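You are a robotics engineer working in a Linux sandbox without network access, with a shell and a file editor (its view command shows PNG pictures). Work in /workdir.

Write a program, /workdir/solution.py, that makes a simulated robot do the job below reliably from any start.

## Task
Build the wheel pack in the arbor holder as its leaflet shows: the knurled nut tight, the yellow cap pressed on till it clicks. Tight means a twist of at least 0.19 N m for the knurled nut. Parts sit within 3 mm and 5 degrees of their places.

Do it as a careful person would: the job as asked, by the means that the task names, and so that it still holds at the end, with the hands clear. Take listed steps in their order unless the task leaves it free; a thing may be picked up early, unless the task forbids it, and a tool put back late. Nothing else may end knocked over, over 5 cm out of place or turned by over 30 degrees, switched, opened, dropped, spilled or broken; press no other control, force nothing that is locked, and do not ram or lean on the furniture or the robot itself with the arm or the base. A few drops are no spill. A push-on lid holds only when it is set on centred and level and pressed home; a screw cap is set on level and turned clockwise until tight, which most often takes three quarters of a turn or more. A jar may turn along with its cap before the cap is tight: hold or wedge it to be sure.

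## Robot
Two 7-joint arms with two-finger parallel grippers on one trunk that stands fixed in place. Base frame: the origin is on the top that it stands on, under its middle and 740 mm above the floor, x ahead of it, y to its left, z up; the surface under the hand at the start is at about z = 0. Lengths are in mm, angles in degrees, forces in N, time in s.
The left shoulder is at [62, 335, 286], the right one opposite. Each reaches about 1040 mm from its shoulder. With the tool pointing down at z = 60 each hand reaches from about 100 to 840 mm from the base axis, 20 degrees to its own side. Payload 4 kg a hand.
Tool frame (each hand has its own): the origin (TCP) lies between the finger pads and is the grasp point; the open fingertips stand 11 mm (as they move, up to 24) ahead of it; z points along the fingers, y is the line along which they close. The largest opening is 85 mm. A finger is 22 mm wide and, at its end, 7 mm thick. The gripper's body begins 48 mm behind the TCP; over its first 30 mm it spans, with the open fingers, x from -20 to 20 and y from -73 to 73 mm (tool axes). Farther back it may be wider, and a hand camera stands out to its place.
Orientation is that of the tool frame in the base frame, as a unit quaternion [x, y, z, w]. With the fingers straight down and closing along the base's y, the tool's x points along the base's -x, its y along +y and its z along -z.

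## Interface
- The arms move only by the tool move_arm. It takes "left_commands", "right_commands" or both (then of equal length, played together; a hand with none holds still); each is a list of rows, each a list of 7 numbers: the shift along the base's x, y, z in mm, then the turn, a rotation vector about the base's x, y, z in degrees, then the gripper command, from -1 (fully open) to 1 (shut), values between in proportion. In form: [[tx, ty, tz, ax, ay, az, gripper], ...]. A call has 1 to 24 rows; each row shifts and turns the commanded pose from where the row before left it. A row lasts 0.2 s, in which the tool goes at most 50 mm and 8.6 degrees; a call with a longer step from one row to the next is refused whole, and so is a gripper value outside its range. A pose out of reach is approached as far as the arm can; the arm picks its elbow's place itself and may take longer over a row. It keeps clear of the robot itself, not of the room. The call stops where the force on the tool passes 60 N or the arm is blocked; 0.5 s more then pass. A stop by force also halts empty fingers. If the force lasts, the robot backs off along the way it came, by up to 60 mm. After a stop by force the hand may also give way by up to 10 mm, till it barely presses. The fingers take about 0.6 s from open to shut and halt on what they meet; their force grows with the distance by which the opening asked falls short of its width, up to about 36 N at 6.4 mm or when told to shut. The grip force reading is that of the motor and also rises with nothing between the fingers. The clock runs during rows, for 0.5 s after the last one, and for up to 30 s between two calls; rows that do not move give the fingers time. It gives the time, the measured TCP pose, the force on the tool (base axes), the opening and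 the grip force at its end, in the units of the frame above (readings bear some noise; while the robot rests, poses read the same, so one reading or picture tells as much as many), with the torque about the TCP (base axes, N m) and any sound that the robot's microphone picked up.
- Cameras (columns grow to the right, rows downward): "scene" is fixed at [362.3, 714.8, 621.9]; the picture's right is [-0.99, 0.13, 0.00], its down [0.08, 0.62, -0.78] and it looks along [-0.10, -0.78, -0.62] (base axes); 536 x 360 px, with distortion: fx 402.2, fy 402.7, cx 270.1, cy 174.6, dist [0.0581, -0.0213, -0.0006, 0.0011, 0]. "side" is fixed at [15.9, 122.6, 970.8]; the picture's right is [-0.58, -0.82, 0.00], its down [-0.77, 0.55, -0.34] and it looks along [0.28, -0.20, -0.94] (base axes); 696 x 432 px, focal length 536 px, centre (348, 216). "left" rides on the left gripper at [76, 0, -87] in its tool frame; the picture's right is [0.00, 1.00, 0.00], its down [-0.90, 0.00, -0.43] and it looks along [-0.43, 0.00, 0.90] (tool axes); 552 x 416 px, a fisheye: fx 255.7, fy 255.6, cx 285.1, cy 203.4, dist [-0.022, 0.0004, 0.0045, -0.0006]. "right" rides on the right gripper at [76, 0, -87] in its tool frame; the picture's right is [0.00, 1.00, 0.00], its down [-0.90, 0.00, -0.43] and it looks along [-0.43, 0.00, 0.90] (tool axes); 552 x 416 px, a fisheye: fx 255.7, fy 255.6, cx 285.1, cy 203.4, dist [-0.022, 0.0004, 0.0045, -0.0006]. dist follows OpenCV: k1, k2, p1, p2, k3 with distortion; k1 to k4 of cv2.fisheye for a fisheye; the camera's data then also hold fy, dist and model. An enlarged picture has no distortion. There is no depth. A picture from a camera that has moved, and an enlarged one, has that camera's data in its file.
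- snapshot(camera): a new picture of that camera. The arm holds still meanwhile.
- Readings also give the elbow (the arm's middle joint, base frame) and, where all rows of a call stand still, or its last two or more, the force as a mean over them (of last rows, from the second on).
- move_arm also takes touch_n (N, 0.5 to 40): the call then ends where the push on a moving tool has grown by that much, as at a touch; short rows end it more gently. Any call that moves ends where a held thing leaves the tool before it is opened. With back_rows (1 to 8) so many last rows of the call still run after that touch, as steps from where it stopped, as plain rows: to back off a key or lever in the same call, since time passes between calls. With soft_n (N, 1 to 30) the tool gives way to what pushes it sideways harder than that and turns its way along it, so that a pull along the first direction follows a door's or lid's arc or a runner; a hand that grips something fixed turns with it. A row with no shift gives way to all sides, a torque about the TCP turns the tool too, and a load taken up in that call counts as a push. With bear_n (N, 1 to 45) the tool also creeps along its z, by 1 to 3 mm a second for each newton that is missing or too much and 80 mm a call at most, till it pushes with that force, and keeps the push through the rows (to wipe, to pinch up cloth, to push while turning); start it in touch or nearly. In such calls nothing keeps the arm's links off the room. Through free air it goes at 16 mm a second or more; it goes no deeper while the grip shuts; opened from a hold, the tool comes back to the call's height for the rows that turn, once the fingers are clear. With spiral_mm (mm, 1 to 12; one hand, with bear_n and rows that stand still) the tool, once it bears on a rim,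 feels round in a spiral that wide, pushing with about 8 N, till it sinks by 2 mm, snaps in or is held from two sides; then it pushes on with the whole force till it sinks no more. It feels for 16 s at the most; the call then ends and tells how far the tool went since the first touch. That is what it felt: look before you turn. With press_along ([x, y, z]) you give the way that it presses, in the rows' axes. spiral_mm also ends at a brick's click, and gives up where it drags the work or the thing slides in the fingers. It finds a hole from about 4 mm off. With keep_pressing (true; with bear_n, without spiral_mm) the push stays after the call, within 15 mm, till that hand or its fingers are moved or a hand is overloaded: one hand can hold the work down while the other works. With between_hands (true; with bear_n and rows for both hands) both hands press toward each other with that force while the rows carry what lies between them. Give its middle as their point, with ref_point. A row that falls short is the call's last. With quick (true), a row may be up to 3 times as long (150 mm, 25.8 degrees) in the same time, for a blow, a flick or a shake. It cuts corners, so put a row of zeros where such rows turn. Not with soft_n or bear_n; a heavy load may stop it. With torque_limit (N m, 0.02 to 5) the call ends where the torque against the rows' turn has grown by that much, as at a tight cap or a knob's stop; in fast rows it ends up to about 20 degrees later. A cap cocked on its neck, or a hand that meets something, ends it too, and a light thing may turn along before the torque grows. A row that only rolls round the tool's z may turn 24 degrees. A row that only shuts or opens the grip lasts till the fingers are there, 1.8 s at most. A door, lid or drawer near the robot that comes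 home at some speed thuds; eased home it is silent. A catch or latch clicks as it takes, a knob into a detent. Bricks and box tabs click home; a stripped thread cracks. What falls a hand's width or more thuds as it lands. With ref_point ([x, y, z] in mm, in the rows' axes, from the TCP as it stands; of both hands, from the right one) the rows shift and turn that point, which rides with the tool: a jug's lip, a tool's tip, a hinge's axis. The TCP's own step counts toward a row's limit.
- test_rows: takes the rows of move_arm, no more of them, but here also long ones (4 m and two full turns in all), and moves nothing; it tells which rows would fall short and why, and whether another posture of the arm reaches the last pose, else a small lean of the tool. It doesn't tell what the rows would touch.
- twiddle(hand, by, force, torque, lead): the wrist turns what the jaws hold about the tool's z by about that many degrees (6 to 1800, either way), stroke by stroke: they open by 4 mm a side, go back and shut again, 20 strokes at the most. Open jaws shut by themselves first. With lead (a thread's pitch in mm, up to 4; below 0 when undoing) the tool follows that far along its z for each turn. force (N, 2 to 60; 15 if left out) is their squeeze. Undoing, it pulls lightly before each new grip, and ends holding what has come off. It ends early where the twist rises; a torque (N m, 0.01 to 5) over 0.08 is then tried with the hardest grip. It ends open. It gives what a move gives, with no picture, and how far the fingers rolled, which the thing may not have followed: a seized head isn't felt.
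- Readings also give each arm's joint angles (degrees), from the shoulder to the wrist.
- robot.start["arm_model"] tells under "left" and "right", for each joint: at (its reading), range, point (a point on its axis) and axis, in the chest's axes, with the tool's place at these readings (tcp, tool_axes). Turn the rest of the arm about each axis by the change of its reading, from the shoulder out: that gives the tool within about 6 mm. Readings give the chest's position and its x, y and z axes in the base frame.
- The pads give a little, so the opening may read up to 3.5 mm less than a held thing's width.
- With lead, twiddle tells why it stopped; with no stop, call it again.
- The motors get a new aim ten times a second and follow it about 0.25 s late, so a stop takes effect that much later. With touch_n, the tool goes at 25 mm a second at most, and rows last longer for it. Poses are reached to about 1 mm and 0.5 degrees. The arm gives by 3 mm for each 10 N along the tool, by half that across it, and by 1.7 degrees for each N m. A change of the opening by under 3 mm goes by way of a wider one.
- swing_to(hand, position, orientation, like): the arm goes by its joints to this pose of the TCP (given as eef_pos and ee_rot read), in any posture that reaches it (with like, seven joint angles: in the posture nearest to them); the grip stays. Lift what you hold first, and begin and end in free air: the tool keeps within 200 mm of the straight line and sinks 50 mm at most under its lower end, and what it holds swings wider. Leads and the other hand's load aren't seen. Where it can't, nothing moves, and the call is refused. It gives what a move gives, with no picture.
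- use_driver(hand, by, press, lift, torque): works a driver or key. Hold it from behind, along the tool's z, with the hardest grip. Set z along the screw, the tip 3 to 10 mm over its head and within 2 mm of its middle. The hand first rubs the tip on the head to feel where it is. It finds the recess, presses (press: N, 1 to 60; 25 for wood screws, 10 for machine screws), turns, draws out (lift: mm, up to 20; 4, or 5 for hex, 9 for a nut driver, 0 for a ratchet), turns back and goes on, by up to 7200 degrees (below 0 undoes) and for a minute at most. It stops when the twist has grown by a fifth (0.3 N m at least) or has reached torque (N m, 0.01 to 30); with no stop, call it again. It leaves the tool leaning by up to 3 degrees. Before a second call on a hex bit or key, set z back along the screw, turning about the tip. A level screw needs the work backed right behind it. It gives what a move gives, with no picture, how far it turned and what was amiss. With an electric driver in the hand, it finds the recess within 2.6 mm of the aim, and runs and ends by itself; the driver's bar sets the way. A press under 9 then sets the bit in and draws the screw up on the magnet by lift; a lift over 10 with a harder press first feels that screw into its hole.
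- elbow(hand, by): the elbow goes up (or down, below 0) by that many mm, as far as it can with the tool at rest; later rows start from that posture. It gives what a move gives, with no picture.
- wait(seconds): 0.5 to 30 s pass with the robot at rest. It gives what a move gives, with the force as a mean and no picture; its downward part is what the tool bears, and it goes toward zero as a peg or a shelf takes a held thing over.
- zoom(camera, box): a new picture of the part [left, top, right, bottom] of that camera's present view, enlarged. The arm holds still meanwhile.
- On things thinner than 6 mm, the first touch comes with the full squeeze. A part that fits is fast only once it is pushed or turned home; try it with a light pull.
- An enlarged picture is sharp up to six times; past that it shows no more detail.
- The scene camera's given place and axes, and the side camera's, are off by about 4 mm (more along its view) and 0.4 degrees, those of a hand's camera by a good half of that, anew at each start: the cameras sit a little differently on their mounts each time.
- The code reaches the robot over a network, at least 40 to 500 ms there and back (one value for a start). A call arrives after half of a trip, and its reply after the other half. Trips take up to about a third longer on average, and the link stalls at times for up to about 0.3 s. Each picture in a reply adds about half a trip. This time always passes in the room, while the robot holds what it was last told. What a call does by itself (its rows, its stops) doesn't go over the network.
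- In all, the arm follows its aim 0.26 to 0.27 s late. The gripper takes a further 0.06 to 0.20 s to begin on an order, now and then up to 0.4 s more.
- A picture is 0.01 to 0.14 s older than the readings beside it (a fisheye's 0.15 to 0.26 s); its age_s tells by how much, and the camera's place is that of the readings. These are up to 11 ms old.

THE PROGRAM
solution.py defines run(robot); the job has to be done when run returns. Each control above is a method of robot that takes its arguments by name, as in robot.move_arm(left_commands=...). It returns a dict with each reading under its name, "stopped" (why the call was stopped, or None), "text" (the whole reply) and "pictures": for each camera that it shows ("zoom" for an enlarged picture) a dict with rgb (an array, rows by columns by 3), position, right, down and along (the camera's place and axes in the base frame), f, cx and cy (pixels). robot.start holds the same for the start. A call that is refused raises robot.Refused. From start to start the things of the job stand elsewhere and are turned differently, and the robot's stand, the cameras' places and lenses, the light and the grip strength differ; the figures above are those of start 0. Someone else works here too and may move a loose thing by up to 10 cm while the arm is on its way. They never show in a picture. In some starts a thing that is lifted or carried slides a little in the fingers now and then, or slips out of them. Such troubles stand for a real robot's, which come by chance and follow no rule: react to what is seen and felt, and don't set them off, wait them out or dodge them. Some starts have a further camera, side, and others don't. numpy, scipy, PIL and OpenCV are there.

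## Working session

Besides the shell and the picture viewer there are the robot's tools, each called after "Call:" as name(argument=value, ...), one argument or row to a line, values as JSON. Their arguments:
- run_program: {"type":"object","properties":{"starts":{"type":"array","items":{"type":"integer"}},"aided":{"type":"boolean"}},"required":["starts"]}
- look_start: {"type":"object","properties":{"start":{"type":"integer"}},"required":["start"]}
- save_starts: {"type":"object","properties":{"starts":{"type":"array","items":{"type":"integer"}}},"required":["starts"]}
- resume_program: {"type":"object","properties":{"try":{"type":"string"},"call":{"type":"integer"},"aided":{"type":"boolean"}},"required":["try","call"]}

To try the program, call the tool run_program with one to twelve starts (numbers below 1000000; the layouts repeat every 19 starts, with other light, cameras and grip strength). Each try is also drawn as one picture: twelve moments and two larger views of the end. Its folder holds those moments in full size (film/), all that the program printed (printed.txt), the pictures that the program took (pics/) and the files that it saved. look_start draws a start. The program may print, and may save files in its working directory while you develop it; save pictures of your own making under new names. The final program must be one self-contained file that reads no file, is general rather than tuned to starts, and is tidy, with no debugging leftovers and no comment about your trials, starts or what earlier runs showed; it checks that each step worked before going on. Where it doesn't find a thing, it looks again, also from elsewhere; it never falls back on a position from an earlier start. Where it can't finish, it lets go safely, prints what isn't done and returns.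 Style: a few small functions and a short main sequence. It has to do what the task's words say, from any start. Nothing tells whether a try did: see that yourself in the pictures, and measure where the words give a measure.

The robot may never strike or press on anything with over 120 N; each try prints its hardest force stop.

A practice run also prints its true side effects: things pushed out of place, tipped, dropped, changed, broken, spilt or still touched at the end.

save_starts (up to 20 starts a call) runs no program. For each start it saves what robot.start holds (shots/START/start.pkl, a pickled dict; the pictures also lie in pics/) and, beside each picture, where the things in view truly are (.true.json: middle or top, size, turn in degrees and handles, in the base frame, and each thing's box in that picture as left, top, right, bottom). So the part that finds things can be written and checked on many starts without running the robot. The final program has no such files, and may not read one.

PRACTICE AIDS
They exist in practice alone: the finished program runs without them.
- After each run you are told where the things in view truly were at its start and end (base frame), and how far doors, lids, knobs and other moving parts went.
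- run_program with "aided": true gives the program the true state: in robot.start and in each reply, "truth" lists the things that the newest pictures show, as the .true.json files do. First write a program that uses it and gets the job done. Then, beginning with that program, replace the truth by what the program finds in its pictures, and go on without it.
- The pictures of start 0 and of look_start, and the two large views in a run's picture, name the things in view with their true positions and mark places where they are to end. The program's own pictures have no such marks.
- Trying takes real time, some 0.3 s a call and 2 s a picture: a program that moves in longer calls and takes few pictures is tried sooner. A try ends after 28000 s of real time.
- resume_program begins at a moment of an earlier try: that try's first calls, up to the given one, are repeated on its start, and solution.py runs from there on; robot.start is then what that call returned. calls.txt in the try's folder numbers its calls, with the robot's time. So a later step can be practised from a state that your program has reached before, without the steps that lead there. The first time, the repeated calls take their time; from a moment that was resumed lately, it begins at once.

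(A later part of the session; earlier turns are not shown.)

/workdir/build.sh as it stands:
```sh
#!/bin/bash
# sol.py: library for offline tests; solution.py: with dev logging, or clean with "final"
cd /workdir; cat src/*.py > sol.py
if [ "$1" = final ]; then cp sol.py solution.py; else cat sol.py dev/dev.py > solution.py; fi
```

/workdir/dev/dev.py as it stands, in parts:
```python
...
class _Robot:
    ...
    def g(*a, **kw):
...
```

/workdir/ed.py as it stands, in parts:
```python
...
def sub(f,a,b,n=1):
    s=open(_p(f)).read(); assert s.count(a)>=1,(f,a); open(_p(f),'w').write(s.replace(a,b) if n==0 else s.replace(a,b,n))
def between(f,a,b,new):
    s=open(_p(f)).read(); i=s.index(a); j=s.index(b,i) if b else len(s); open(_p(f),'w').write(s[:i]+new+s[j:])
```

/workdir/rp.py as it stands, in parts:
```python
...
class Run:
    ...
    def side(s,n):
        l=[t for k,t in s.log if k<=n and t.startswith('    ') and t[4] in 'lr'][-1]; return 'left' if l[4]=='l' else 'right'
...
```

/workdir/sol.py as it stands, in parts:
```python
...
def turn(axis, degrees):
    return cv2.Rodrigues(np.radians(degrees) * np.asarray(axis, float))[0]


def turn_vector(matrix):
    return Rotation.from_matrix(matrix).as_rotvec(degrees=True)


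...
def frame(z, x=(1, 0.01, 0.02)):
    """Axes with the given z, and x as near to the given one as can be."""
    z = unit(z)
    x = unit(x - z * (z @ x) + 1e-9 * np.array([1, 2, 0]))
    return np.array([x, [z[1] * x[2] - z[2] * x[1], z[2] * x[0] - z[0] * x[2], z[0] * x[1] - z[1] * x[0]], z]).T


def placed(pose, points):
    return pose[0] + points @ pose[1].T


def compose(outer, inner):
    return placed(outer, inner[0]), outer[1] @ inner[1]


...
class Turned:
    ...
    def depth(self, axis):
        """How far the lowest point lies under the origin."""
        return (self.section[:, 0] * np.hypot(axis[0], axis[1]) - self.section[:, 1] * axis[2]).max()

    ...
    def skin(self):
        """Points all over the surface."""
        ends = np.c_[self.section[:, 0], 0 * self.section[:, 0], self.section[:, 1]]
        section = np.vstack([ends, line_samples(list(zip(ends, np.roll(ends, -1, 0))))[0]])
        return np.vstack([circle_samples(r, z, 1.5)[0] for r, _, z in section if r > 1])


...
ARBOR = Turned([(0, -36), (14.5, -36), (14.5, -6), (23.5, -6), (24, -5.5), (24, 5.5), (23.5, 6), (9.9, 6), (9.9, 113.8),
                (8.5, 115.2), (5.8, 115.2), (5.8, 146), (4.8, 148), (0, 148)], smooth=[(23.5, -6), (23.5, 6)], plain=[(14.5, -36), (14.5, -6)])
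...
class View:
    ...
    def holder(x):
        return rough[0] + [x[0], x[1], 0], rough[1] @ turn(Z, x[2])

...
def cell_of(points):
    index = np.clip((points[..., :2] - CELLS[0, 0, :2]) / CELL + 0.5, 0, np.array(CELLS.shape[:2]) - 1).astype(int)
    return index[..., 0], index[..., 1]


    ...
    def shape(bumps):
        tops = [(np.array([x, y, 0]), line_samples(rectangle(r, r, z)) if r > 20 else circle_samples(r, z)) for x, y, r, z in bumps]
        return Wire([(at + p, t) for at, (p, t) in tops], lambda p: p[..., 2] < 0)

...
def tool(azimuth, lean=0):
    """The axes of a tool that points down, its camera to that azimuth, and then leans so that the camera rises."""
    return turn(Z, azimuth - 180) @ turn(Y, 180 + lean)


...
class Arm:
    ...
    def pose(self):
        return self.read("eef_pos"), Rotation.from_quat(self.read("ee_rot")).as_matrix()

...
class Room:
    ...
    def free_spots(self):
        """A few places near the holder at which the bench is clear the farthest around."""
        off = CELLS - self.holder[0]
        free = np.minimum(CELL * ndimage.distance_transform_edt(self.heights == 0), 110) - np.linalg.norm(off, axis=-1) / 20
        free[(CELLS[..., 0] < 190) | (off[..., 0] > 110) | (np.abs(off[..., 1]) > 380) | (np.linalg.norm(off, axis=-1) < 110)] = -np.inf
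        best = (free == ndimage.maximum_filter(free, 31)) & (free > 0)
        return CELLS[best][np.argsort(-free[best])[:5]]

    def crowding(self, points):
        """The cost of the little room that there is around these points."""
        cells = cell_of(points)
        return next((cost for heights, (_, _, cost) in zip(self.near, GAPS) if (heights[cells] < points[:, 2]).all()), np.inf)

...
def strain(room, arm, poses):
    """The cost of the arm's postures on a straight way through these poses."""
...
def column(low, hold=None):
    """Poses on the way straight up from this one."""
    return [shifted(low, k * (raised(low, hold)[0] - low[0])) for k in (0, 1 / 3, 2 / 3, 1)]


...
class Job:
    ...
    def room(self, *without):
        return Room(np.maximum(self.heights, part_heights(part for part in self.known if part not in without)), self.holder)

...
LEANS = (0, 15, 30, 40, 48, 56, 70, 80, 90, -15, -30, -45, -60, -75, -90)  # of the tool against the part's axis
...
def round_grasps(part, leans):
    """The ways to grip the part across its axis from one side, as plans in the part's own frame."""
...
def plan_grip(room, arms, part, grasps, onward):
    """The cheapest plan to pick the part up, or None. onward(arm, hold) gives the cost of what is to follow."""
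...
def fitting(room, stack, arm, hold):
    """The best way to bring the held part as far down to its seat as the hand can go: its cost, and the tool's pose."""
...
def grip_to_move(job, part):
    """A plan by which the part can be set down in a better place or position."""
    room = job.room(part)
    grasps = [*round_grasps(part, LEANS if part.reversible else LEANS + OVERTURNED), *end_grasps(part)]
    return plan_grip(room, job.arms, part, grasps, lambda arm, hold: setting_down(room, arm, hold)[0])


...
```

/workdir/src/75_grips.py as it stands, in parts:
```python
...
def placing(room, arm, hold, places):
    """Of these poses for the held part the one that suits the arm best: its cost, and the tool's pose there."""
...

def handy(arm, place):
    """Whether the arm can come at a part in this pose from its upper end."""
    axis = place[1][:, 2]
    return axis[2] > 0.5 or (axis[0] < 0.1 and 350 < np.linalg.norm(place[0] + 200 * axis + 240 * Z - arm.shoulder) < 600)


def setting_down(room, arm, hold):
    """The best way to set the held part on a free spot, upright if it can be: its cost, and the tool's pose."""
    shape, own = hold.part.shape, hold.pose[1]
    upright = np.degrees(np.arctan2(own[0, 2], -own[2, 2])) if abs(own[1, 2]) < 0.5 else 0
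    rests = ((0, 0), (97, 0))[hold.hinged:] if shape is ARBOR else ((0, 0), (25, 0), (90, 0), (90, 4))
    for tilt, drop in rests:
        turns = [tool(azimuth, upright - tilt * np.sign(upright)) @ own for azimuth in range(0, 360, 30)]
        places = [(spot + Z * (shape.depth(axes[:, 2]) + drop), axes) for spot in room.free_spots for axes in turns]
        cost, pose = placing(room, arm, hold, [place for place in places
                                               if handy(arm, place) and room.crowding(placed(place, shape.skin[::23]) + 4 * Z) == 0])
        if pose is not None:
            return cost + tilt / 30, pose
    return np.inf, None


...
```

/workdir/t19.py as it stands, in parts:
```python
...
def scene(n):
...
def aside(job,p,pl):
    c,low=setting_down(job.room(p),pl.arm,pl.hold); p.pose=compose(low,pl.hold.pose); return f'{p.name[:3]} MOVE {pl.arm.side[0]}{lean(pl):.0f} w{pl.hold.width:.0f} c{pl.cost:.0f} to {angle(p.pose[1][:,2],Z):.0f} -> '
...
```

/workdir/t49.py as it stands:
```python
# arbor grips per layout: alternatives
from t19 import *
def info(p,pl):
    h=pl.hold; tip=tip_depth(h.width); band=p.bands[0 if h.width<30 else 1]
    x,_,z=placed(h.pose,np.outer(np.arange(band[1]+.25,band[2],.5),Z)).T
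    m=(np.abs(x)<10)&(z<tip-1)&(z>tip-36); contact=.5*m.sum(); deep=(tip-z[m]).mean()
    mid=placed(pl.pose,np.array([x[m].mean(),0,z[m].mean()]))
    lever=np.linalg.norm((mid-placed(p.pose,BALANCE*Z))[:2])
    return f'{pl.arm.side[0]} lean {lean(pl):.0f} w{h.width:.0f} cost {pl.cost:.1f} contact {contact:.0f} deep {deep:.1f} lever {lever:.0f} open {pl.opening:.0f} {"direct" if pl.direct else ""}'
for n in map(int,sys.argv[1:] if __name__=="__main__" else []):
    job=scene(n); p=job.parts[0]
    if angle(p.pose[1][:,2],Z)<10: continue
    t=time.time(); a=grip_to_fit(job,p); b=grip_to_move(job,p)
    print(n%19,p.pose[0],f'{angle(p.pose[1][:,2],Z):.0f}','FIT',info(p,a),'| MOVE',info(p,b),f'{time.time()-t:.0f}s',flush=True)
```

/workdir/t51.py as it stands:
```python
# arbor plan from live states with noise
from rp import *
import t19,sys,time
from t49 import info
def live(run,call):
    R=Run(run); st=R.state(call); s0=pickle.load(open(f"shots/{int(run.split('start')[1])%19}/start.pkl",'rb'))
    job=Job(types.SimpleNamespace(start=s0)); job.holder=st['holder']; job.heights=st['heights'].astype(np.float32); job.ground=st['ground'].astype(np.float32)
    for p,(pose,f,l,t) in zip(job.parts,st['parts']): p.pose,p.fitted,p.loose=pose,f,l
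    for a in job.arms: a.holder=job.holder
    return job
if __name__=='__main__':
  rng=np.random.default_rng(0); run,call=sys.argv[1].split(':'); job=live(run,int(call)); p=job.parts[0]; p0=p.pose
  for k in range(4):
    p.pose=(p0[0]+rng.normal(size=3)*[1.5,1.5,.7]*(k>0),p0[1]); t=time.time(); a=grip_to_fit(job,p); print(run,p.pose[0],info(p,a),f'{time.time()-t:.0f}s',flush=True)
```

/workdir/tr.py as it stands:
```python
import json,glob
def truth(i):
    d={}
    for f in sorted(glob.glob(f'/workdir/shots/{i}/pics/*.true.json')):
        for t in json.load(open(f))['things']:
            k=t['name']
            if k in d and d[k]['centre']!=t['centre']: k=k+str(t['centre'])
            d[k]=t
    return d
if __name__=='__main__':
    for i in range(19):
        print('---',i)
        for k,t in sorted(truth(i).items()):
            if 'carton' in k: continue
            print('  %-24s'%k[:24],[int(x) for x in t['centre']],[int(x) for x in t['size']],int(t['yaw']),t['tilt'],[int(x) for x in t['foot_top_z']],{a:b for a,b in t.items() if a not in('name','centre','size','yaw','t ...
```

```bash
cd /workdir && ./build.sh && (for r in 024_start57:195 025_start76:97; do timeout 500 python3 t51.py $r; done) 2>&1 | tail -20; ls runs/025_start76 | grep state | head -30 | tr '\n' ' '; grep -n "plan\|needs\|Failed" runs/025_start76/log.txt | head -30
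```

```text
024_start57 [287.6 158.8  24. ] r lean 90 w20 cost 7.7 contact 20 deep 6.0 lever 3 open 32  7s
024_start57 [287.7 158.   24.3] r lean 80 w20 cost 7.2 contact 20 deep 3.0 lever 3 open 32  7s
024_start57 [289.5 160.2  23.6] r lean 80 w20 cost 8.2 contact 20 deep 3.0 lever 3 open 32  7s
024_start57 [285.7 157.9  24.1] r lean 100 w20 cost 7.9 contact 20 deep 6.0 lever 3 open 32  7s
025_start76 [287.6 159.   22.5] r lean 90 w20 cost 8.6 contact 20 deep 3.0 lever 3 open 32  7s
025_start76 [287.8 158.2  22.8] r lean 90 w20 cost 8.6 contact 20 deep 3.0 lever 3 open 32  7s
025_start76 [289.6 160.4  22. ] r lean 90 w20 cost 8.6 contact 20 deep 3.0 lever 3 open 32  8s
025_start76 [285.7 158.1  22.5] r lean 90 w20 cost 8.6 contact 20 deep 3.0 lever 3 open 32  7s
state_113.pkl state_120.pkl state_131.pkl state_147.pkl state_151.pkl state_186.pkl state_200.pkl state_209.pkl state_225.pkl state_232.pkl state_248.pkl state_252.pkl state_259.pkl state_266.pkl state_274.pkl state_288.pkl state_292.pkl state_314.pkl state_330.pkl state_334.pkl state_354.pkl state_361.pkl state_374.pkl state_408.pkl state_423.pkl state_457.pkl state_471.pkl state_475.pkl state_493.pkl state_503.pkl 51:[88 170s] plan arbor right cost 30.0 lean -90 tcp [  3.7 -21.1  92. ] open 31.8 z [-13.  -3. -99.] x [   1. -100.    2.] 9.0s
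52:[88 170s] plan arbor right cost 8.6 lean 90 tcp [-3.7 21.1 26. ] open 31.8 z [-13.  -3. -99.] x [ -1. 100.  -2.] 5.2s
60:[98 227s] plan arbor left cost 16.8 lean -90 tcp [ 18.6 -10.7  60. ] open 31.8 z [  -6.   -2. -100.] x [   1. -100.    2.] 4.3s
61:[98 227s] plan arbor right cost 7.4 lean 100 tcp [-15.7   9.1  22.8] open 31.8 z [ -6.  16. -99.] x [ 0. 99. 16.] 1.8s
75:[113 268s] fit FAILED the arbor needs another grip
85:[120 289s] plan arbor left cost 7.1 lean 90 tcp [-9.9 11.8 26. ] open 31.8 z [ 27.  24. -93.] x [-86.  50. -12.] 2.3s
94:[131 312s] plan arbor right cost 5.4 lean 80 tcp [-9.8 11.6 28.7] open 31.8 z [ 35.   2. -94.] x [-82.  49. -30.] 2.7s
129:[178 396s] plan None 6.2s
130:[178 396s] plan arbor right cost 5.4 lean 100 tcp [-15.2  -0.   23.3] open 31.8 z [  -2.    5. -100.] x [-89.  45.   4.] 1.4s
136:[186 437s] plan arbor right cost 8.6 lean -75 tcp [  2.6 -14.7  48. ] open 31.8 z [ 38. -11. -92.] x [ 81. -45.  38.] 2.7s
172:[225 526s] plan blue spacer right cost 3.8 lean -45 tcp [10.3  0.  17.8] open 44 z [-20. -13. -97.] x [ 52.  82. -22.] 4.3s
177:[232 540s] plan blue spacer left cost 3.1 lean 40 tcp [-9.4 -0.  18.7] open 44 z [-34.  13. -93.] x [-75. -64.  18.] 1.6s
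213:[266 622s] plan wide wheel left cost 2.2 lean 40 tcp [-6.5 -0.   7.7] open 72 z [-62. -18. -76.] x [-73. -21.  65.] 2.1s
219:[274 645s] plan wide wheel left cost 2.2 lean 40 tcp [-6.5 -0.   7.7] open 72 z [-62. -16. -77.] x [-74. -20.  64.] 2.0s
251:[307 722s] plan wide wheel left cost 1.5 lean 40 tcp [-6.5 -0.   7.7] open 72 z [ -2.  34. -94.] x [18. 93. 33.] 1.3s
256:[314 742s] plan wide wheel left cost 1.5 lean 40 tcp [-6.5 -0.   7.7] open 72 z [  5.  32. -95.] x [26. 91. 32.] 1.3s
294:[354 819s] plan black spacer left cost 2.3 lean -30 tcp [ 7.3  0.  18.7] open 44 z [-39.  27. -88.] x [ 73. -49. -48.] 3.4s
299:[361 835s] plan black spacer right cost 2.3 lean -0 tcp [ 0.   0.  23.6] open 44 z [   0.   -0. -100.] x [100.  -7.   0.] 3.4s
327:[401 907s] plan black spacer right cost 1.7 lean 30 tcp [-7.3 -0.  18.7] open 44 z [-42.  22. -88.] x [-79.  39.  48.] 2.2s
332:[408 932s] plan black spacer right cost 1.9 lean -0 tcp [ 0.   0.  23.6] open 44 z [   0.    0. -100.] x [68. 73.  0.] 2.5s
363:[450 1002s] plan black spacer right cost 1.8 lean 30 tcp [-7.3 -0.  18.7] open 44 z [-42.  23. -88.] x [-78.  40.  48.] 2.3s
368:[457 1028s] plan black spacer right cost 1.9 lean -0 tcp [ 0.   0.  23.6] open 44 z [   0.    0. -100.] x [-98.  22.  -0.] 2.4s
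402:[493 1105s] plan narrow wheel left cost 1.7 lean -0 tcp [ 0.   0.  16.2] open 62 z [  -2.    0. -100.] x [ 99. -13.  -2.] 1.2s
410:[503 1129s] plan narrow wheel left cost 1.2 lean -0 tcp [ 0.   0.  16.2] open 62 z [   0.   -0. -100.] x [ 95. -30.   0.] 0.6s
442:[537 1198s] plan red spacer right cost 2.8 lean 40 tcp [-9.4 -0.  20.2] open 44 z [ -2.  16. -99.] x [-0. 99. 16.] 1.6s
451:[548 1222s] plan red spacer right cost 2.4 lean 48 tcp [-10.9  -0.   21.8] open 44 z [-21.  28. -94.] x [-18.  93.  32.] 1.3s
489:[583 1306s] plan cup wheel left cost 0.9 lean -0 tcp [ 0.   0.  19.8] open 85.0 z [   0.    0. -100.] x [89. 46.  0.] 0.8s
498:[594 1338s] plan cup wheel left cost 0.4 lean -0 tcp [ 0.   0.  19.8] open 85.0 z [  -1.    0. -100.] x [-90.  43.   1.] 0.6s
528:[626 1414s] plan brass bush right cost 1.5 lean -0 tcp [ 0.   0.  19.6] open 44 z [   2.   -0. -100.] x [ 99. -16.   2.] 1.4s
537:[637 1439s] plan brass bush right cost 0.9 lean -0 tcp [ 0.   0.  19.6] open 44 z [  -0.   -0. -100.] x [ 98. -19.   0.] 1.0s
```

```bash
cd /workdir && cat > t53.py <<'EOF'
# why is there no direct arbor plan in a layout
from t19 import *
from t49 import info
import sol
n=int(sys.argv[1]); job=scene(n); p=job.parts[0]
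print('holder',job.holder[0],turn_vector(job.holder[1]),'arbor',p.pose[0],p.pose[1][:,2],'spots',job.room(p).free_spots.tolist())
for rnd in range(3):
    beside=job.room(p)
    direct=plan_grip(job.room(p),job.arms,p,round_grasps(p,LEANS),lambda arm,hold: fitting(beside,job.stack,arm,hold)[0])
    det=grip_to_move(job,p)
    print('direct',info(p,direct) if direct else None,'| detour',info(p,det) if det else None,flush=True)
    print(aside(job,p,det),p.pose[0],p.pose[1][:,2])
# fitting cost by lean
for arm in job.arms:
  for L in (0,15,30,40,48,56,70,80,90):
    gs=[g for g in round_grasps(p,(L,)) if g.hold.width<30]
    if not gs: print(arm.side,L,'no grasp'); continue
    row=[]
    for az in range(0,90,10):
        best=min(fitting(job.room(p),[],arm,replace(g.hold,pose=compose(g.hold.pose,(0*Z,turn(Z,az)))))[0] for g in gs[:40:8])
        row.append(f'{best:5.1f}')
    print(arm.side,L,' '.join(row),flush=True)
EOF
timeout 550 python3 t53.py 19
```

```text
holder [315.3  41.4   0. ] [ 0.  0. -0.] arbor [291.7 159.9  24.6] [-0.  1. -0.] spots [[316.0, -334.0, 0.0], [198.0, -338.0, 0.0], [420.0, 2.0, 0.0], [214.0, -6.0, 0.0], [218.0, 94.0, 0.0]]
direct l lean 48 w20 cost 17.8 contact 12 deep 5.0 lever 4 open 32  | detour r lean 90 w20 cost 7.8 contact 20 deep 6.0 lever 3 open 32 
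arb MOVE r90 w20 c8 to 97 ->  [218.   94.   24.5] [-0.9  0.5 -0.1]
direct None | detour r lean 100 w20 cost 4.9 contact 20 deep 9.0 lever 3 open 32 
arb MOVE r100 w20 c5 to 97 ->  [218.   94.   24.5] [-0.9  0.5 -0.1]
direct None | detour r lean 100 w20 cost 4.9 contact 20 deep 9.0 lever 3 open 32 
arb MOVE r100 w20 c5 to 97 ->  [218.   94.   24.5] [-0.9  0.5 -0.1]
left 0   0.0   0.0   0.0   0.0   0.0   0.0   0.0   0.0   0.0
left 15   0.1   0.1   0.1   0.2   0.2   0.2   0.2   0.1   0.1
left 30   0.8   0.4   0.2   0.2   0.3   0.3   0.3   0.2   0.5
left 40   1.2   0.8   0.5   0.3   0.3   0.4   0.5   0.6   1.3
left 48   1.7   1.3   0.8   0.6   0.5   0.5   inf   inf   2.1
left 56   inf   1.9   1.4   0.9   0.8   inf   inf   inf   inf
left 70   inf   inf   inf   2.6   2.6   inf   inf   inf   inf
left 80   inf   inf   inf   inf   inf   inf   inf   inf   inf
left 90   inf   inf   inf   inf   inf   inf   inf   inf   inf
right 0   0.0   0.0   0.0   0.0   0.0   0.0   0.0   0.0   0.0
right 15   0.1   0.1   0.1   0.0   0.0   0.1   0.1   0.1   0.1
right 30   0.4   0.4   0.3   0.3   0.3   0.3   0.2   0.4   0.5
right 40   0.6   0.5   0.5   0.4   0.4   0.3   0.5   0.6   1.3
right 48   inf   inf   inf   inf   1.5   0.5   0.6   0.9   1.8
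right 56   inf   inf   inf   inf   inf   1.5   1.2   2.0   inf
right 70   inf   inf   inf   inf   inf   inf   inf   inf   inf
right 80   inf   inf   inf   inf   inf   inf   inf   inf   inf
right 90   inf   inf   inf   inf   inf   inf   inf   inf   inf
```

```bash
cd /workdir && python3 - <<'EOF'
from ed import *
between('src/75_grips.py','def handy(','def setting_down(','''def handy(room, arm, place):
    """Whether the arm can come at a part in this pose from its upper end."""
    axis = place[1][:, 2]
    return axis[2] > 0.5 or strain(room, arm, column((place[0] + 20 * axis, frame(-axis - Z, Z)))) < 3


''')
sub('src/75_grips.py','''        cost, pose = placing(room, arm, hold, [place for place in places
                                               if handy(arm, place) and room.crowding(placed(place, shape.skin[::23]) + 4 * Z) == 0])
''','''        cost, pose = placing(room, arm, hold, [place for place in places
                                               if room.crowding(placed(place, shape.skin[::23]) + 4 * Z) == 0 and handy(room, arm, place)])
''')
EOF
cat ed.py; grep -n -A8 "def handy" src/75_grips.py; ./build.sh; (timeout 550 python3 t19.py 19 25 26 30 32 > /tmp/a.txt 2>&1 &  timeout 550 python3 t46.py 'range(0,20)' 0 > /tmp/b.txt 2>&1; wait); cat /tmp/a.txt /tmp/b.txt
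```

```text
def _p(f): return f if '/' in f else '/workdir/src/'+f
def sub(f,a,b,n=1):
    s=open(_p(f)).read(); assert s.count(a)>=1,(f,a); open(_p(f),'w').write(s.replace(a,b) if n==0 else s.replace(a,b,n))
def between(f,a,b,new):
    s=open(_p(f)).read(); i=s.index(a); j=s.index(b,i) if b else len(s); open(_p(f),'w').write(s[:i]+new+s[j:])
133:def handy(room, arm, place):
134-    """Whether the arm can come at a part in this pose from its upper end."""
135-    axis = place[1][:, 2]
136-    return axis[2] > 0.5 or strain(room, arm, column((place[0] + 20 * axis, frame(-axis - Z, Z)))) < 3
137-
138-
139-def setting_down(room, arm, hold):
140-    """The best way to set the held part on a free spot, upright if it can be: its cost, and the tool's pose."""
141-    shape, own = hold.part.shape, hold.pose[1]
 0 arb MOVE l80 w20 c9 to 0 -> arb l15 c1 f0 | blu l48 c4 f2 | wid l40 c2 f12 | bla l-30 c2 f6 | nar l-0 c1 f28 | red r48 c3 f0 | cup l-0 c1 f0 | bra r-0 c2 f14 | knu r-0 c0 f10 | yel l-0 c2 f1 |  22s max 8s
 6 arb NONE | blu l40 c3 f8 | wid l40 c2 f8 | bla l-0 c2 f36 | nar l15 c2 f28 | red r-45 c6 f2 | cup r-0 c0 f0 | bra r15 c1 f14 | knu l-0 c2 f10 | yel l15 c4 f1 |  40s max 15s
 7 arb l-75 c44 f0 | blu r-0 c6 f70 | wid l40 c3 f12 | bla r30 c2 f2 | nar l-0 c2 f28 | red r-0 c1 f14 | cup l-0 c1 f0 | bra l-0 c0 f14 | knu r-15 c5 f10 | yel r-0 c2 f1 |  36s max 11s
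11 yel MOVE l-0 w19 c6 to 0 -> arb MOVE l70 w20 c4 to 0 -> arb r-0 c1 f-0 | blu r56 c3 f2 | wid l40 c3 f8 | bla l15 c2 f36 | nar l-0 c1 f28 | red l-0 c0 f10 | cup l15 c1 f0 | bra r15 c1 f14 | knu l-0 c2 f10 | yel l-0 c1 f1 |  32s max 5s
13 arb MOVE l-110 w20 c11 to 97 -> arb l-75 c4 f0 | blu l30 c4 f32 | wid l40 c2 f8 | bla l-0 c2 f36 | nar l-0 c1 f28 | red r30 c2 f4 | cup r-0 c1 f0 | bra r-0 c2 f14 | knu r-0 c0 f10 | yel MOVE r90 w19 c6 to 90 -> yel r-90 c4 f1 |  33s max 8s
  0 L16 arbor         at [328. 266.  37.] off [-36. 176.] tilt 98 on 12/12: fit l-60 c4 2s
  1 L10 arbor         at [336.  15.  39.] off [ 22. -75.] tilt 89 on 18/30: fit l70 c3 2s
  2 L16 arbor         at [255.  50.  24.] off [-108.  -40.] tilt 97 on 0/0: fit l-75 c7 2s
  3 L15 arbor         at [422. 208.  36.] off [ 58. 218.] tilt 90 on 12/26: arb MOVE l80 w20 c5 to 0 -> (0) fit r-0 c1 10s
  4 L14 arbor         at [336.  67.  25.] off [22. 78.] tilt 73 on 0/29: fit r56 c5 2s
  5 L13 arbor         at [320. -77.  29.] off [  5. -67.] tilt 91 on 12/12: fit l-60 c3 2s
  6 L9  arbor         at [435. 287.  45.] off [ 70. 297.] tilt 106 on 0/26: arb MOVE r125 w20 c12 to 97 -> (97) fit r-75 c8 12s
  7 L18 arbor         at [236. -26.  26.] off [-128.  -17.] tilt 93 on 12/13: fit l70 c4 2s
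  8 L14 arbor         at [230. -24.  24.] off [-84. -12.] tilt 97 on 0/0: arb MOVE r100 w20 c10 to 97 -> (97) fit r-75 c4 10s
  9 L9  arbor         at [338. 113.  24.] off [-26. 124.] tilt 91 on 0/17: fit l40 c8 2s
 10 L15 arbor         at [458. 223.  50.] off [ 94. 233.] tilt 108 on 0/26: arb MOVE l80 w20 c2 to 0 -> (0) fit r-0 c1 8s
 11 L3  arbor         at [329.  84.  41.] off [ 13. 144.] tilt 93 on 17/26: fit l-75 c4 2s
 12 L12 arbor         at [427. -30.  27.] off [ 63. -21.] tilt 98 on 0/12: fit l56 c5 2s
 13 L17 arbor         at [316. -52.  29.] off [ -49. -143.] tilt 99 on 0/12: fit l80 c4 1s
 14 L3  arbor         at [187. 355.  78.] off [-129.  416.] tilt 120 on 0/0: fit l-60 c6 2s
 15 L17 arbor         at [279.  28.  24.] off [-86. -63.] tilt 89 on 0/15: fit l-75 c7 2s
 16 L11 arbor         at [486. 339.  25.] off [122. 349.] tilt 79 on 12/12: fit l56 c2 1s
 17 L14 arbor         at [ 188. -102.   25.] off [-126.  -91.] tilt 83 on 0/18: fit r40 c7 2s
 18 L17 arbor         at [416.  31.  25.] off [ 51. -60.] tilt 88 on 0/12: fit l70 c3 2s
 19 L12 arbor         at [376. -68.  36.] off [ 12. -59.] tilt 102 on 0/12: arb MOVE l90 w20 c11 to 0 -> (0) fit r-0 c1 9s
```

```bash
cd /workdir && for r in 025_start82 024_start63 020_start44 025_start83 024_start64 020_start45; do echo $r $(ls runs/$r | grep state | sed 's/state_//;s/.pkl//' | sort -n | head -8 | tr '\n' ' '); grep "plan arbor\|FAILED" runs/$r/log.txt | head -8; done
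```

```text
025_start82 85 97 112 121 129 163 178 183
[85 144s] plan arbor right cost 13.2 lean 100 tcp [-15.3  -0.    0.3] open 60 z [  2.  16. -99.] x [ 1. 99. 16.] 10.8s
[97 204s] plan arbor right cost 12.8 lean 110 tcp [-12.6   7.3  -2.3] open 60 z [ -5.  32. -95.] x [ 4. 95. 32.] 8.5s
[112 250s] fit FAILED the arbor needs another grip
[121 274s] plan arbor right cost 6.6 lean 125 tcp [-6.3 10.9 43.1] open 31.8 z [-36. -41. -84.] x [ 82.  28. -50.] 2.9s
[129 298s] inspect FAILED the arbor is not where it was seen 0.35 0.00
[129 298s] pick FAILED the arbor is not where it was seen
[129 298s] fit FAILED the arbor is not where it was seen
[156 334s] plan arbor right cost 3.7 lean 70 tcp [-2.5 14.3 31.3] open 31.8 z [-46.  17. -87.] x [ 89.   6. -46.] 1.8s
024_start63 85 95 109 119 126 163 180 185
[85 166s] plan arbor right cost 11.8 lean 100 tcp [-15.3  -0.   -2.7] open 60 z [  0.  15. -99.] x [ 2. 99. 15.] 32.0s
[95 227s] plan arbor right cost 11.3 lean 100 tcp [-13.2   7.6  -2.7] open 60 z [  1.  15. -99.] x [ 1. 99. 15.] 14.7s
[109 276s] fit FAILED the arbor needs another grip
[119 305s] plan arbor right cost 6.3 lean 80 tcp [-9.8 11.6 28.7] open 31.8 z [ 28.  34. -90.] x [-96.   6. -28.] 2.8s
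[126 327s] inspect FAILED the arbor is not where it was seen 0.02 0.00
[126 327s] pick FAILED the arbor is not where it was seen
[126 327s] fit FAILED the arbor is not where it was seen
[156 375s] plan arbor left cost 5.6 lean 90 tcp [-2.7 15.2 26. ] open 31.8 z [-16. -11. -98.] x [  7.  99. -12.] 3.0s
020_start44 86 96 111 118 125 141 147 162
[86 147s] plan arbor right cost 12.3 lean 100 tcp [-15.3  -0.   -2.7] open 60 z [  3.  14. -99.] x [ 1. 99. 15.] 4.9s
[96 205s] plan arbor right cost 11.4 lean 100 tcp [-13.2   7.6  -2.7] open 60 z [ -5.  16. -99.] x [ 3. 99. 16.] 4.5s
[111 249s] fit FAILED the arbor needs another grip
[118 270s] plan arbor right cost 6.3 lean 80 tcp [-9.8 11.6 28.7] open 31.8 z [ 28.  34. -90.] x [-96.   6. -28.] 2.4s
[125 290s] plan arbor right cost 5.9 lean 80 tcp [-9.8 11.6 28.7] open 31.8 z [ 29.  29. -91.] x [-96.   5. -29.] 2.2s
[265 602s] grip FAILED the black spacer has moved
[265 602s] pick FAILED the black spacer has moved
[265 602s] fit FAILED the black spacer has moved
025_start83 87 96 112 116 157 172 179 191
[87 154s] plan arbor left cost 41.1 lean 70 tcp [-22.6   4.  100.4] open 26.8 z [ 15. -46. -87.] x [ 10.  89. -45.] 11.2s
[87 154s] plan arbor right cost 13.3 lean 140 tcp [-1.4  7.9 -0.6] open 60 z [ -8.  68. -73.] x [16. 73. 67.] 9.9s
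[96 203s] plan arbor left cost 38.4 lean 70 tcp [ -7.9  21.6 100.4] open 31.8 z [ 20. -46. -87.] x [ 11.  89. -44.] 4.3s
[96 203s] plan arbor right cost 12.5 lean 140 tcp [-5.2  6.2 -3.6] open 60 z [ -5.  68. -73.] x [12. 73. 68.] 4.3s
[112 247s] fit FAILED the arbor needs another grip
[115 253s] set_down FAILED the arbor slipped
[115 253s] free_hand FAILED the arbor slipped
[147 300s] plan arbor left cost 39.6 lean 70 tcp [-22.6   4.  100.4] open 31.8 z [ 15. -46. -87.] x [  8.  89. -45.] 4.3s
024_start64 86 95 111 121 129 168 191 199
[86 154s] plan arbor left cost 33.0 lean 70 tcp [-22.6   4.  100.4] open 31.8 z [ 16. -46. -87.] x [ 10.  89. -45.] 25.9s
[86 154s] plan arbor right cost 12.2 lean 140 tcp [-1.7  9.8 -5.9] open 60 z [ -7.  68. -73.] x [15. 73. 67.] 17.7s
[95 203s] plan arbor left cost 30.3 lean 70 tcp [-6.9 18.9 99.3] open 31.8 z [ 21. -46. -86.] x [ 11.  89. -45.] 5.2s
[95 203s] plan arbor right cost 11.2 lean 140 tcp [-6.4  7.6 -5.9] open 60 z [ -4.  68. -73.] x [11. 73. 68.] 7.6s
[111 252s] fit FAILED the arbor needs another grip
[121 279s] plan arbor right cost 4.9 lean 80 tcp [-7.6 13.2 28.7] open 31.8 z [ 29.  17. -94.] x [-96.   3. -28.] 2.1s
[129 301s] inspect FAILED the arbor is not where it was seen 0.00 0.00
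[129 301s] pick FAILED the arbor is not where it was seen
020_start45 86 95 110 119 127 142 147 162
[86 152s] plan arbor left cost 34.2 lean 70 tcp [-21.6   7.9 100.4] open 26.8 z [ 22. -46. -86.] x [ 12.  89. -45.] 8.4s
[86 152s] plan arbor right cost 12.7 lean 140 tcp [-11.9  -0.   -8.2] open 60 z [ -4.  68. -73.] x [10. 73. 68.] 4.9s
[95 201s] plan arbor left cost 30.8 lean 70 tcp [ -7.9  21.6 100.4] open 31.8 z [ 22. -46. -86.] x [ 12.  89. -45.] 4.5s
[95 201s] plan arbor right cost 12.0 lean 140 tcp [-5.2  6.2 -3.6] open 60 z [ -4.  68. -73.] x [10. 73. 68.] 5.0s
[110 245s] fit FAILED the arbor needs another grip
[119 279s] plan arbor right cost 4.5 lean 90 tcp [-7.7 13.4 34. ] open 31.8 z [-17.  13. -98.] x [ -0. -99. -13.] 2.1s
[127 302s] plan arbor right cost 4.1 lean 90 tcp [-7.7 13.4 34. ] open 31.8 z [  0.  12. -99.] x [  1. -99. -12.] 1.9s
```

```bash
cd /workdir && (for r in 025_start82:97 024_start63:95 020_start44:96; do timeout 280 python3 t51.py $r; done > /tmp/a.txt 2>&1 & for r in 025_start83:96 024_start64:95 020_start45:95; do timeout 280 python3 t51.py $r; done > /tmp/b.txt 2>&1; wait); cat /tmp/a.txt /tmp/b.txt
```

```text
Traceback (most recent call last):
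  File "/workdir/t51.py", line 14, in <module>
    p.pose=(p0[0]+rng.normal(size=3)*[1.5,1.5,.7]*(k>0),p0[1]); t=time.time(); a=grip_to_fit(job,p); print(run,p.pose[0],info(p,a),f'{time.time()-t:.0f}s',flush=True)
                                                                                                                         ~~~~^^^^^
  File "/workdir/t49.py", line 4, in info
    h=pl.hold; tip=tip_depth(h.width); band=p.bands[0 if h.width<30 else 1]
      ^^^^^^^
AttributeError: 'NoneType' object has no attribute 'hold'
Traceback (most recent call last):
  File "/workdir/t51.py", line 14, in <module>
    p.pose=(p0[0]+rng.normal(size=3)*[1.5,1.5,.7]*(k>0),p0[1]); t=time.time(); a=grip_to_fit(job,p); print(run,p.pose[0],info(p,a),f'{time.time()-t:.0f}s',flush=True)
                                                                                                                         ~~~~^^^^^
  File "/workdir/t49.py", line 4, in info
    h=pl.hold; tip=tip_depth(h.width); band=p.bands[0 if h.width<30 else 1]
      ^^^^^^^
AttributeError: 'NoneType' object has no attribute 'hold'
Traceback (most recent call last):
  File "/workdir/t51.py", line 14, in <module>
    p.pose=(p0[0]+rng.normal(size=3)*[1.5,1.5,.7]*(k>0),p0[1]); t=time.time(); a=grip_to_fit(job,p); print(run,p.pose[0],info(p,a),f'{time.time()-t:.0f}s',flush=True)
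                                                                                                                         ~~~~^^^^^
  File "/workdir/t49.py", line 4, in info
    h=pl.hold; tip=tip_depth(h.width); band=p.bands[0 if h.width<30 else 1]
      ^^^^^^^
AttributeError: 'NoneType' object has no attribute 'hold'
025_start83 [508.9 346.1  23.9] r lean 140 w48 cost 20.0 contact 12 deep 15.9 lever 23 open 60  12s
025_start83 [509.1 345.3  24.1] r lean 140 w48 cost 18.0 contact 12 deep 15.9 lever 23 open 60  12s
025_start83 [510.9 347.6  23.4] r lean 140 w48 cost 20.2 contact 12 deep 15.9 lever 23 open 60  13s
025_start83 [507.  345.2  23.9] r lean 140 w48 cost 19.9 contact 12 deep 15.9 lever 23 open 60  13s
024_start64 [507.  345.1  25.7] r lean 125 w48 cost 24.2 contact 12 deep 4.4 lever 23 open 55  17s
024_start64 [507.1 344.3  26. ] r lean 125 w48 cost 23.7 contact 12 deep 4.7 lever 23 open 55  16s
024_start64 [508.9 346.5  25.2] l lean 100 w20 cost 18.9 contact 20 deep 3.0 lever 21 open 32  14s
024_start64 [505.1 344.1  25.7] r lean 125 w48 cost 26.9 contact 12 deep 6.0 lever 23 open 55  17s
020_start45 [509.  345.9  24.3] l lean 80 w20 cost 13.3 contact 20 deep 6.0 lever 3 open 32  10s
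020_start45 [509.2 345.1  24.6] l lean 80 w20 cost 13.3 contact 20 deep 6.0 lever 3 open 32  10s
020_start45 [511.  347.3  23.8] l lean 80 w20 cost 11.6 contact 20 deep 9.0 lever 3 open 32  9s
020_start45 [507.1 344.9  24.4] r lean 125 w48 cost 26.3 contact 12 deep 4.4 lever 23 open 60  16s
```

```bash
cd /workdir && cat > t54.py <<'EOF'
from t51 import *
import sol
run,call=sys.argv[1].split(':'); job=live(run,int(call)); p=job.parts[0]; room=job.room(p)
print('holder',job.holder[0],'arbor',p.pose[0],p.pose[1][:,2]); 
old=sol.handy; sol.handy=lambda *a: True
pl=grip_to_move(job,p); print(info(p,pl)); hold=pl.hold; own=hold.pose[1]; shape=ARBOR
upright = np.degrees(np.arctan2(own[0, 2], -own[2, 2]))
for spot in room.free_spots:
    print('spot',spot)
    for az in range(0,360,30):
        axes=tool(az, upright - 97 * np.sign(upright)) @ own; place=(spot + Z * shape.depth(axes[:, 2]), axes); axis=axes[:,2]
        row=[]
        for arm in job.arms:
            row.append(f"{arm.side[0]} put {placing(room,arm,hold,[place])[0]:4.1f} come {strain(room, arm, column((place[0] + 20 * axis, frame(-axis - Z, Z)))):4.1f} rev {strain(room, arm, column((place[0] + 20 * axis, frame(-axis - Z, -Z)))):4.1f}")
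        cr=room.crowding(placed(place, shape.skin[::23]) + 4 * Z)
        if cr<np.inf: print('   ',axis,cr,*row)
H=room.heights; img=cv2.applyColorMap(np.uint8(np.clip(H*4,0,255)),cv2.COLORMAP_JET)
for s in room.free_spots: cv2.circle(img,tuple(int(v) for v in cell_of(s))[::-1],3,(255,255,255),-1)
pts=placed(p.pose,ARBOR.skin); img[cell_of(pts)]=255
cv2.imwrite('/tmp/a.png',cv2.resize(img[::-1,::-1],None,fx=2,fy=2,interpolation=0))
EOF
python3 t54.py 020_start44:96
```

```text
holder [ 365.2 -109.5    0. ] arbor [350.8 231.8  24. ] [ 0.  1. -0.]
r lean 100 w48 cost 16.6 contact 12 deep 6.0 lever 23 open 60 
spot [ 192. -474.    0.]
    [ 1.   0.  -0.1] 0 l put  inf come  inf rev  inf r put  inf come  inf rev  0.6
    [-0.   1.  -0.1] 0 l put  inf come  inf rev  inf r put  inf come  inf rev  inf
    [-0.9  0.5 -0.1] 1 l put  inf come  inf rev  inf r put  inf come  inf rev  inf
    [-1.   0.  -0.1] 0 l put  inf come  inf rev  inf r put  inf come  inf rev  inf
    [-0.9 -0.5 -0.1] 0 l put  inf come  inf rev  inf r put  inf come  inf rev  inf
    [-0.5 -0.9 -0.1] 0 l put  inf come  inf rev  inf r put  inf come  inf rev  inf
    [-0.  -1.  -0.1] 0 l put  inf come  inf rev  inf r put  inf come  inf rev  inf
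    [ 0.5 -0.9 -0.1] 0 l put  inf come  inf rev  inf r put  inf come  inf rev  inf
    [ 0.9 -0.5 -0.1] 0 l put  inf come  inf rev  inf r put  inf come  inf rev  inf
spot [ 376. -488.    0.]
    [ 1.   0.  -0.1] 0 l put  inf come  inf rev  inf r put  1.2 come  inf rev  inf
    [ 0.9  0.5 -0.1] 0 l put  inf come  inf rev  inf r put  1.0 come  inf rev  inf
    [-0.9  0.5 -0.1] 0 l put  inf come  inf rev  inf r put  inf come  inf rev  inf
    [-1.   0.  -0.1] 0 l put  inf come  inf rev  inf r put  0.7 come  inf rev  inf
    [-0.9 -0.5 -0.1] 0 l put  inf come  inf rev  inf r put  0.4 come  inf rev  inf
    [-0.5 -0.9 -0.1] 0 l put  inf come  inf rev  inf r put  0.7 come  inf rev  inf
    [-0.  -1.  -0.1] 0 l put  inf come  inf rev  inf r put  1.0 come  inf rev  inf
    [ 0.5 -0.9 -0.1] 0 l put  inf come  inf rev  inf r put  1.2 come  inf rev  inf
    [ 0.9 -0.5 -0.1] 0 l put  inf come  inf rev  inf r put  1.2 come  inf rev  inf
spot [ 190. -186.    0.]
    [ 0.9  0.5 -0.1] 3 l put  0.0 come  0.7 rev  0.7 r put  inf come  inf rev  1.0
    [-0.   1.  -0.1] 0 l put  1.7 come  inf rev  inf r put  inf come  inf rev  0.6
    [-0.5  0.9 -0.1] 0 l put  1.5 come  inf rev  inf r put  inf come  inf rev  inf
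    [-0.9  0.5 -0.1] 0 l put  0.0 come  inf rev  inf r put  inf come  inf rev  inf
    [-1.   0.  -0.1] 0 l put  0.0 come  inf rev  inf r put  inf come  inf rev  inf
    [-0.9 -0.5 -0.1] 1 l put  0.7 come  inf rev  inf r put  inf come  inf rev  inf
    [-0.  -1.  -0.1] 0 l put  0.0 come  inf rev  inf r put  inf come  inf rev  inf
spot [190. 184.   0.]
    [ 1.   0.  -0.1] 1 l put  inf come  inf rev  0.6 r put  0.0 come  1.8 rev  1.8
    [-0.   1.  -0.1] 0 l put  inf come  inf rev  inf r put  0.0 come  inf rev  inf
    [-0.9  0.5 -0.1] 0 l put  inf come  inf rev  inf r put  0.7 come  inf rev  inf
    [-1.   0.  -0.1] 0 l put  inf come  inf rev  inf r put  0.0 come  inf rev  inf
    [-0.9 -0.5 -0.1] 0 l put  inf come  inf rev  inf r put  0.0 come  inf rev  inf
    [-0.5 -0.9 -0.1] 0 l put  inf come  inf rev  inf r put  1.5 come  inf rev  inf
    [-0.  -1.  -0.1] 0 l put  inf come  inf rev  0.7 r put  1.7 come  inf rev  inf
spot [266. -50.   0.]
    [-0.5  0.9 -0.1] 1 l put  inf come  inf rev  inf r put  1.0 come  1.5 rev  0.9
    [-1.   0.  -0.1] 0 l put  0.0 come  inf rev  inf r put  0.5 come  inf rev  inf
    [-0.9 -0.5 -0.1] 0 l put  0.1 come  inf rev  inf r put  1.0 come  inf rev  inf
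```

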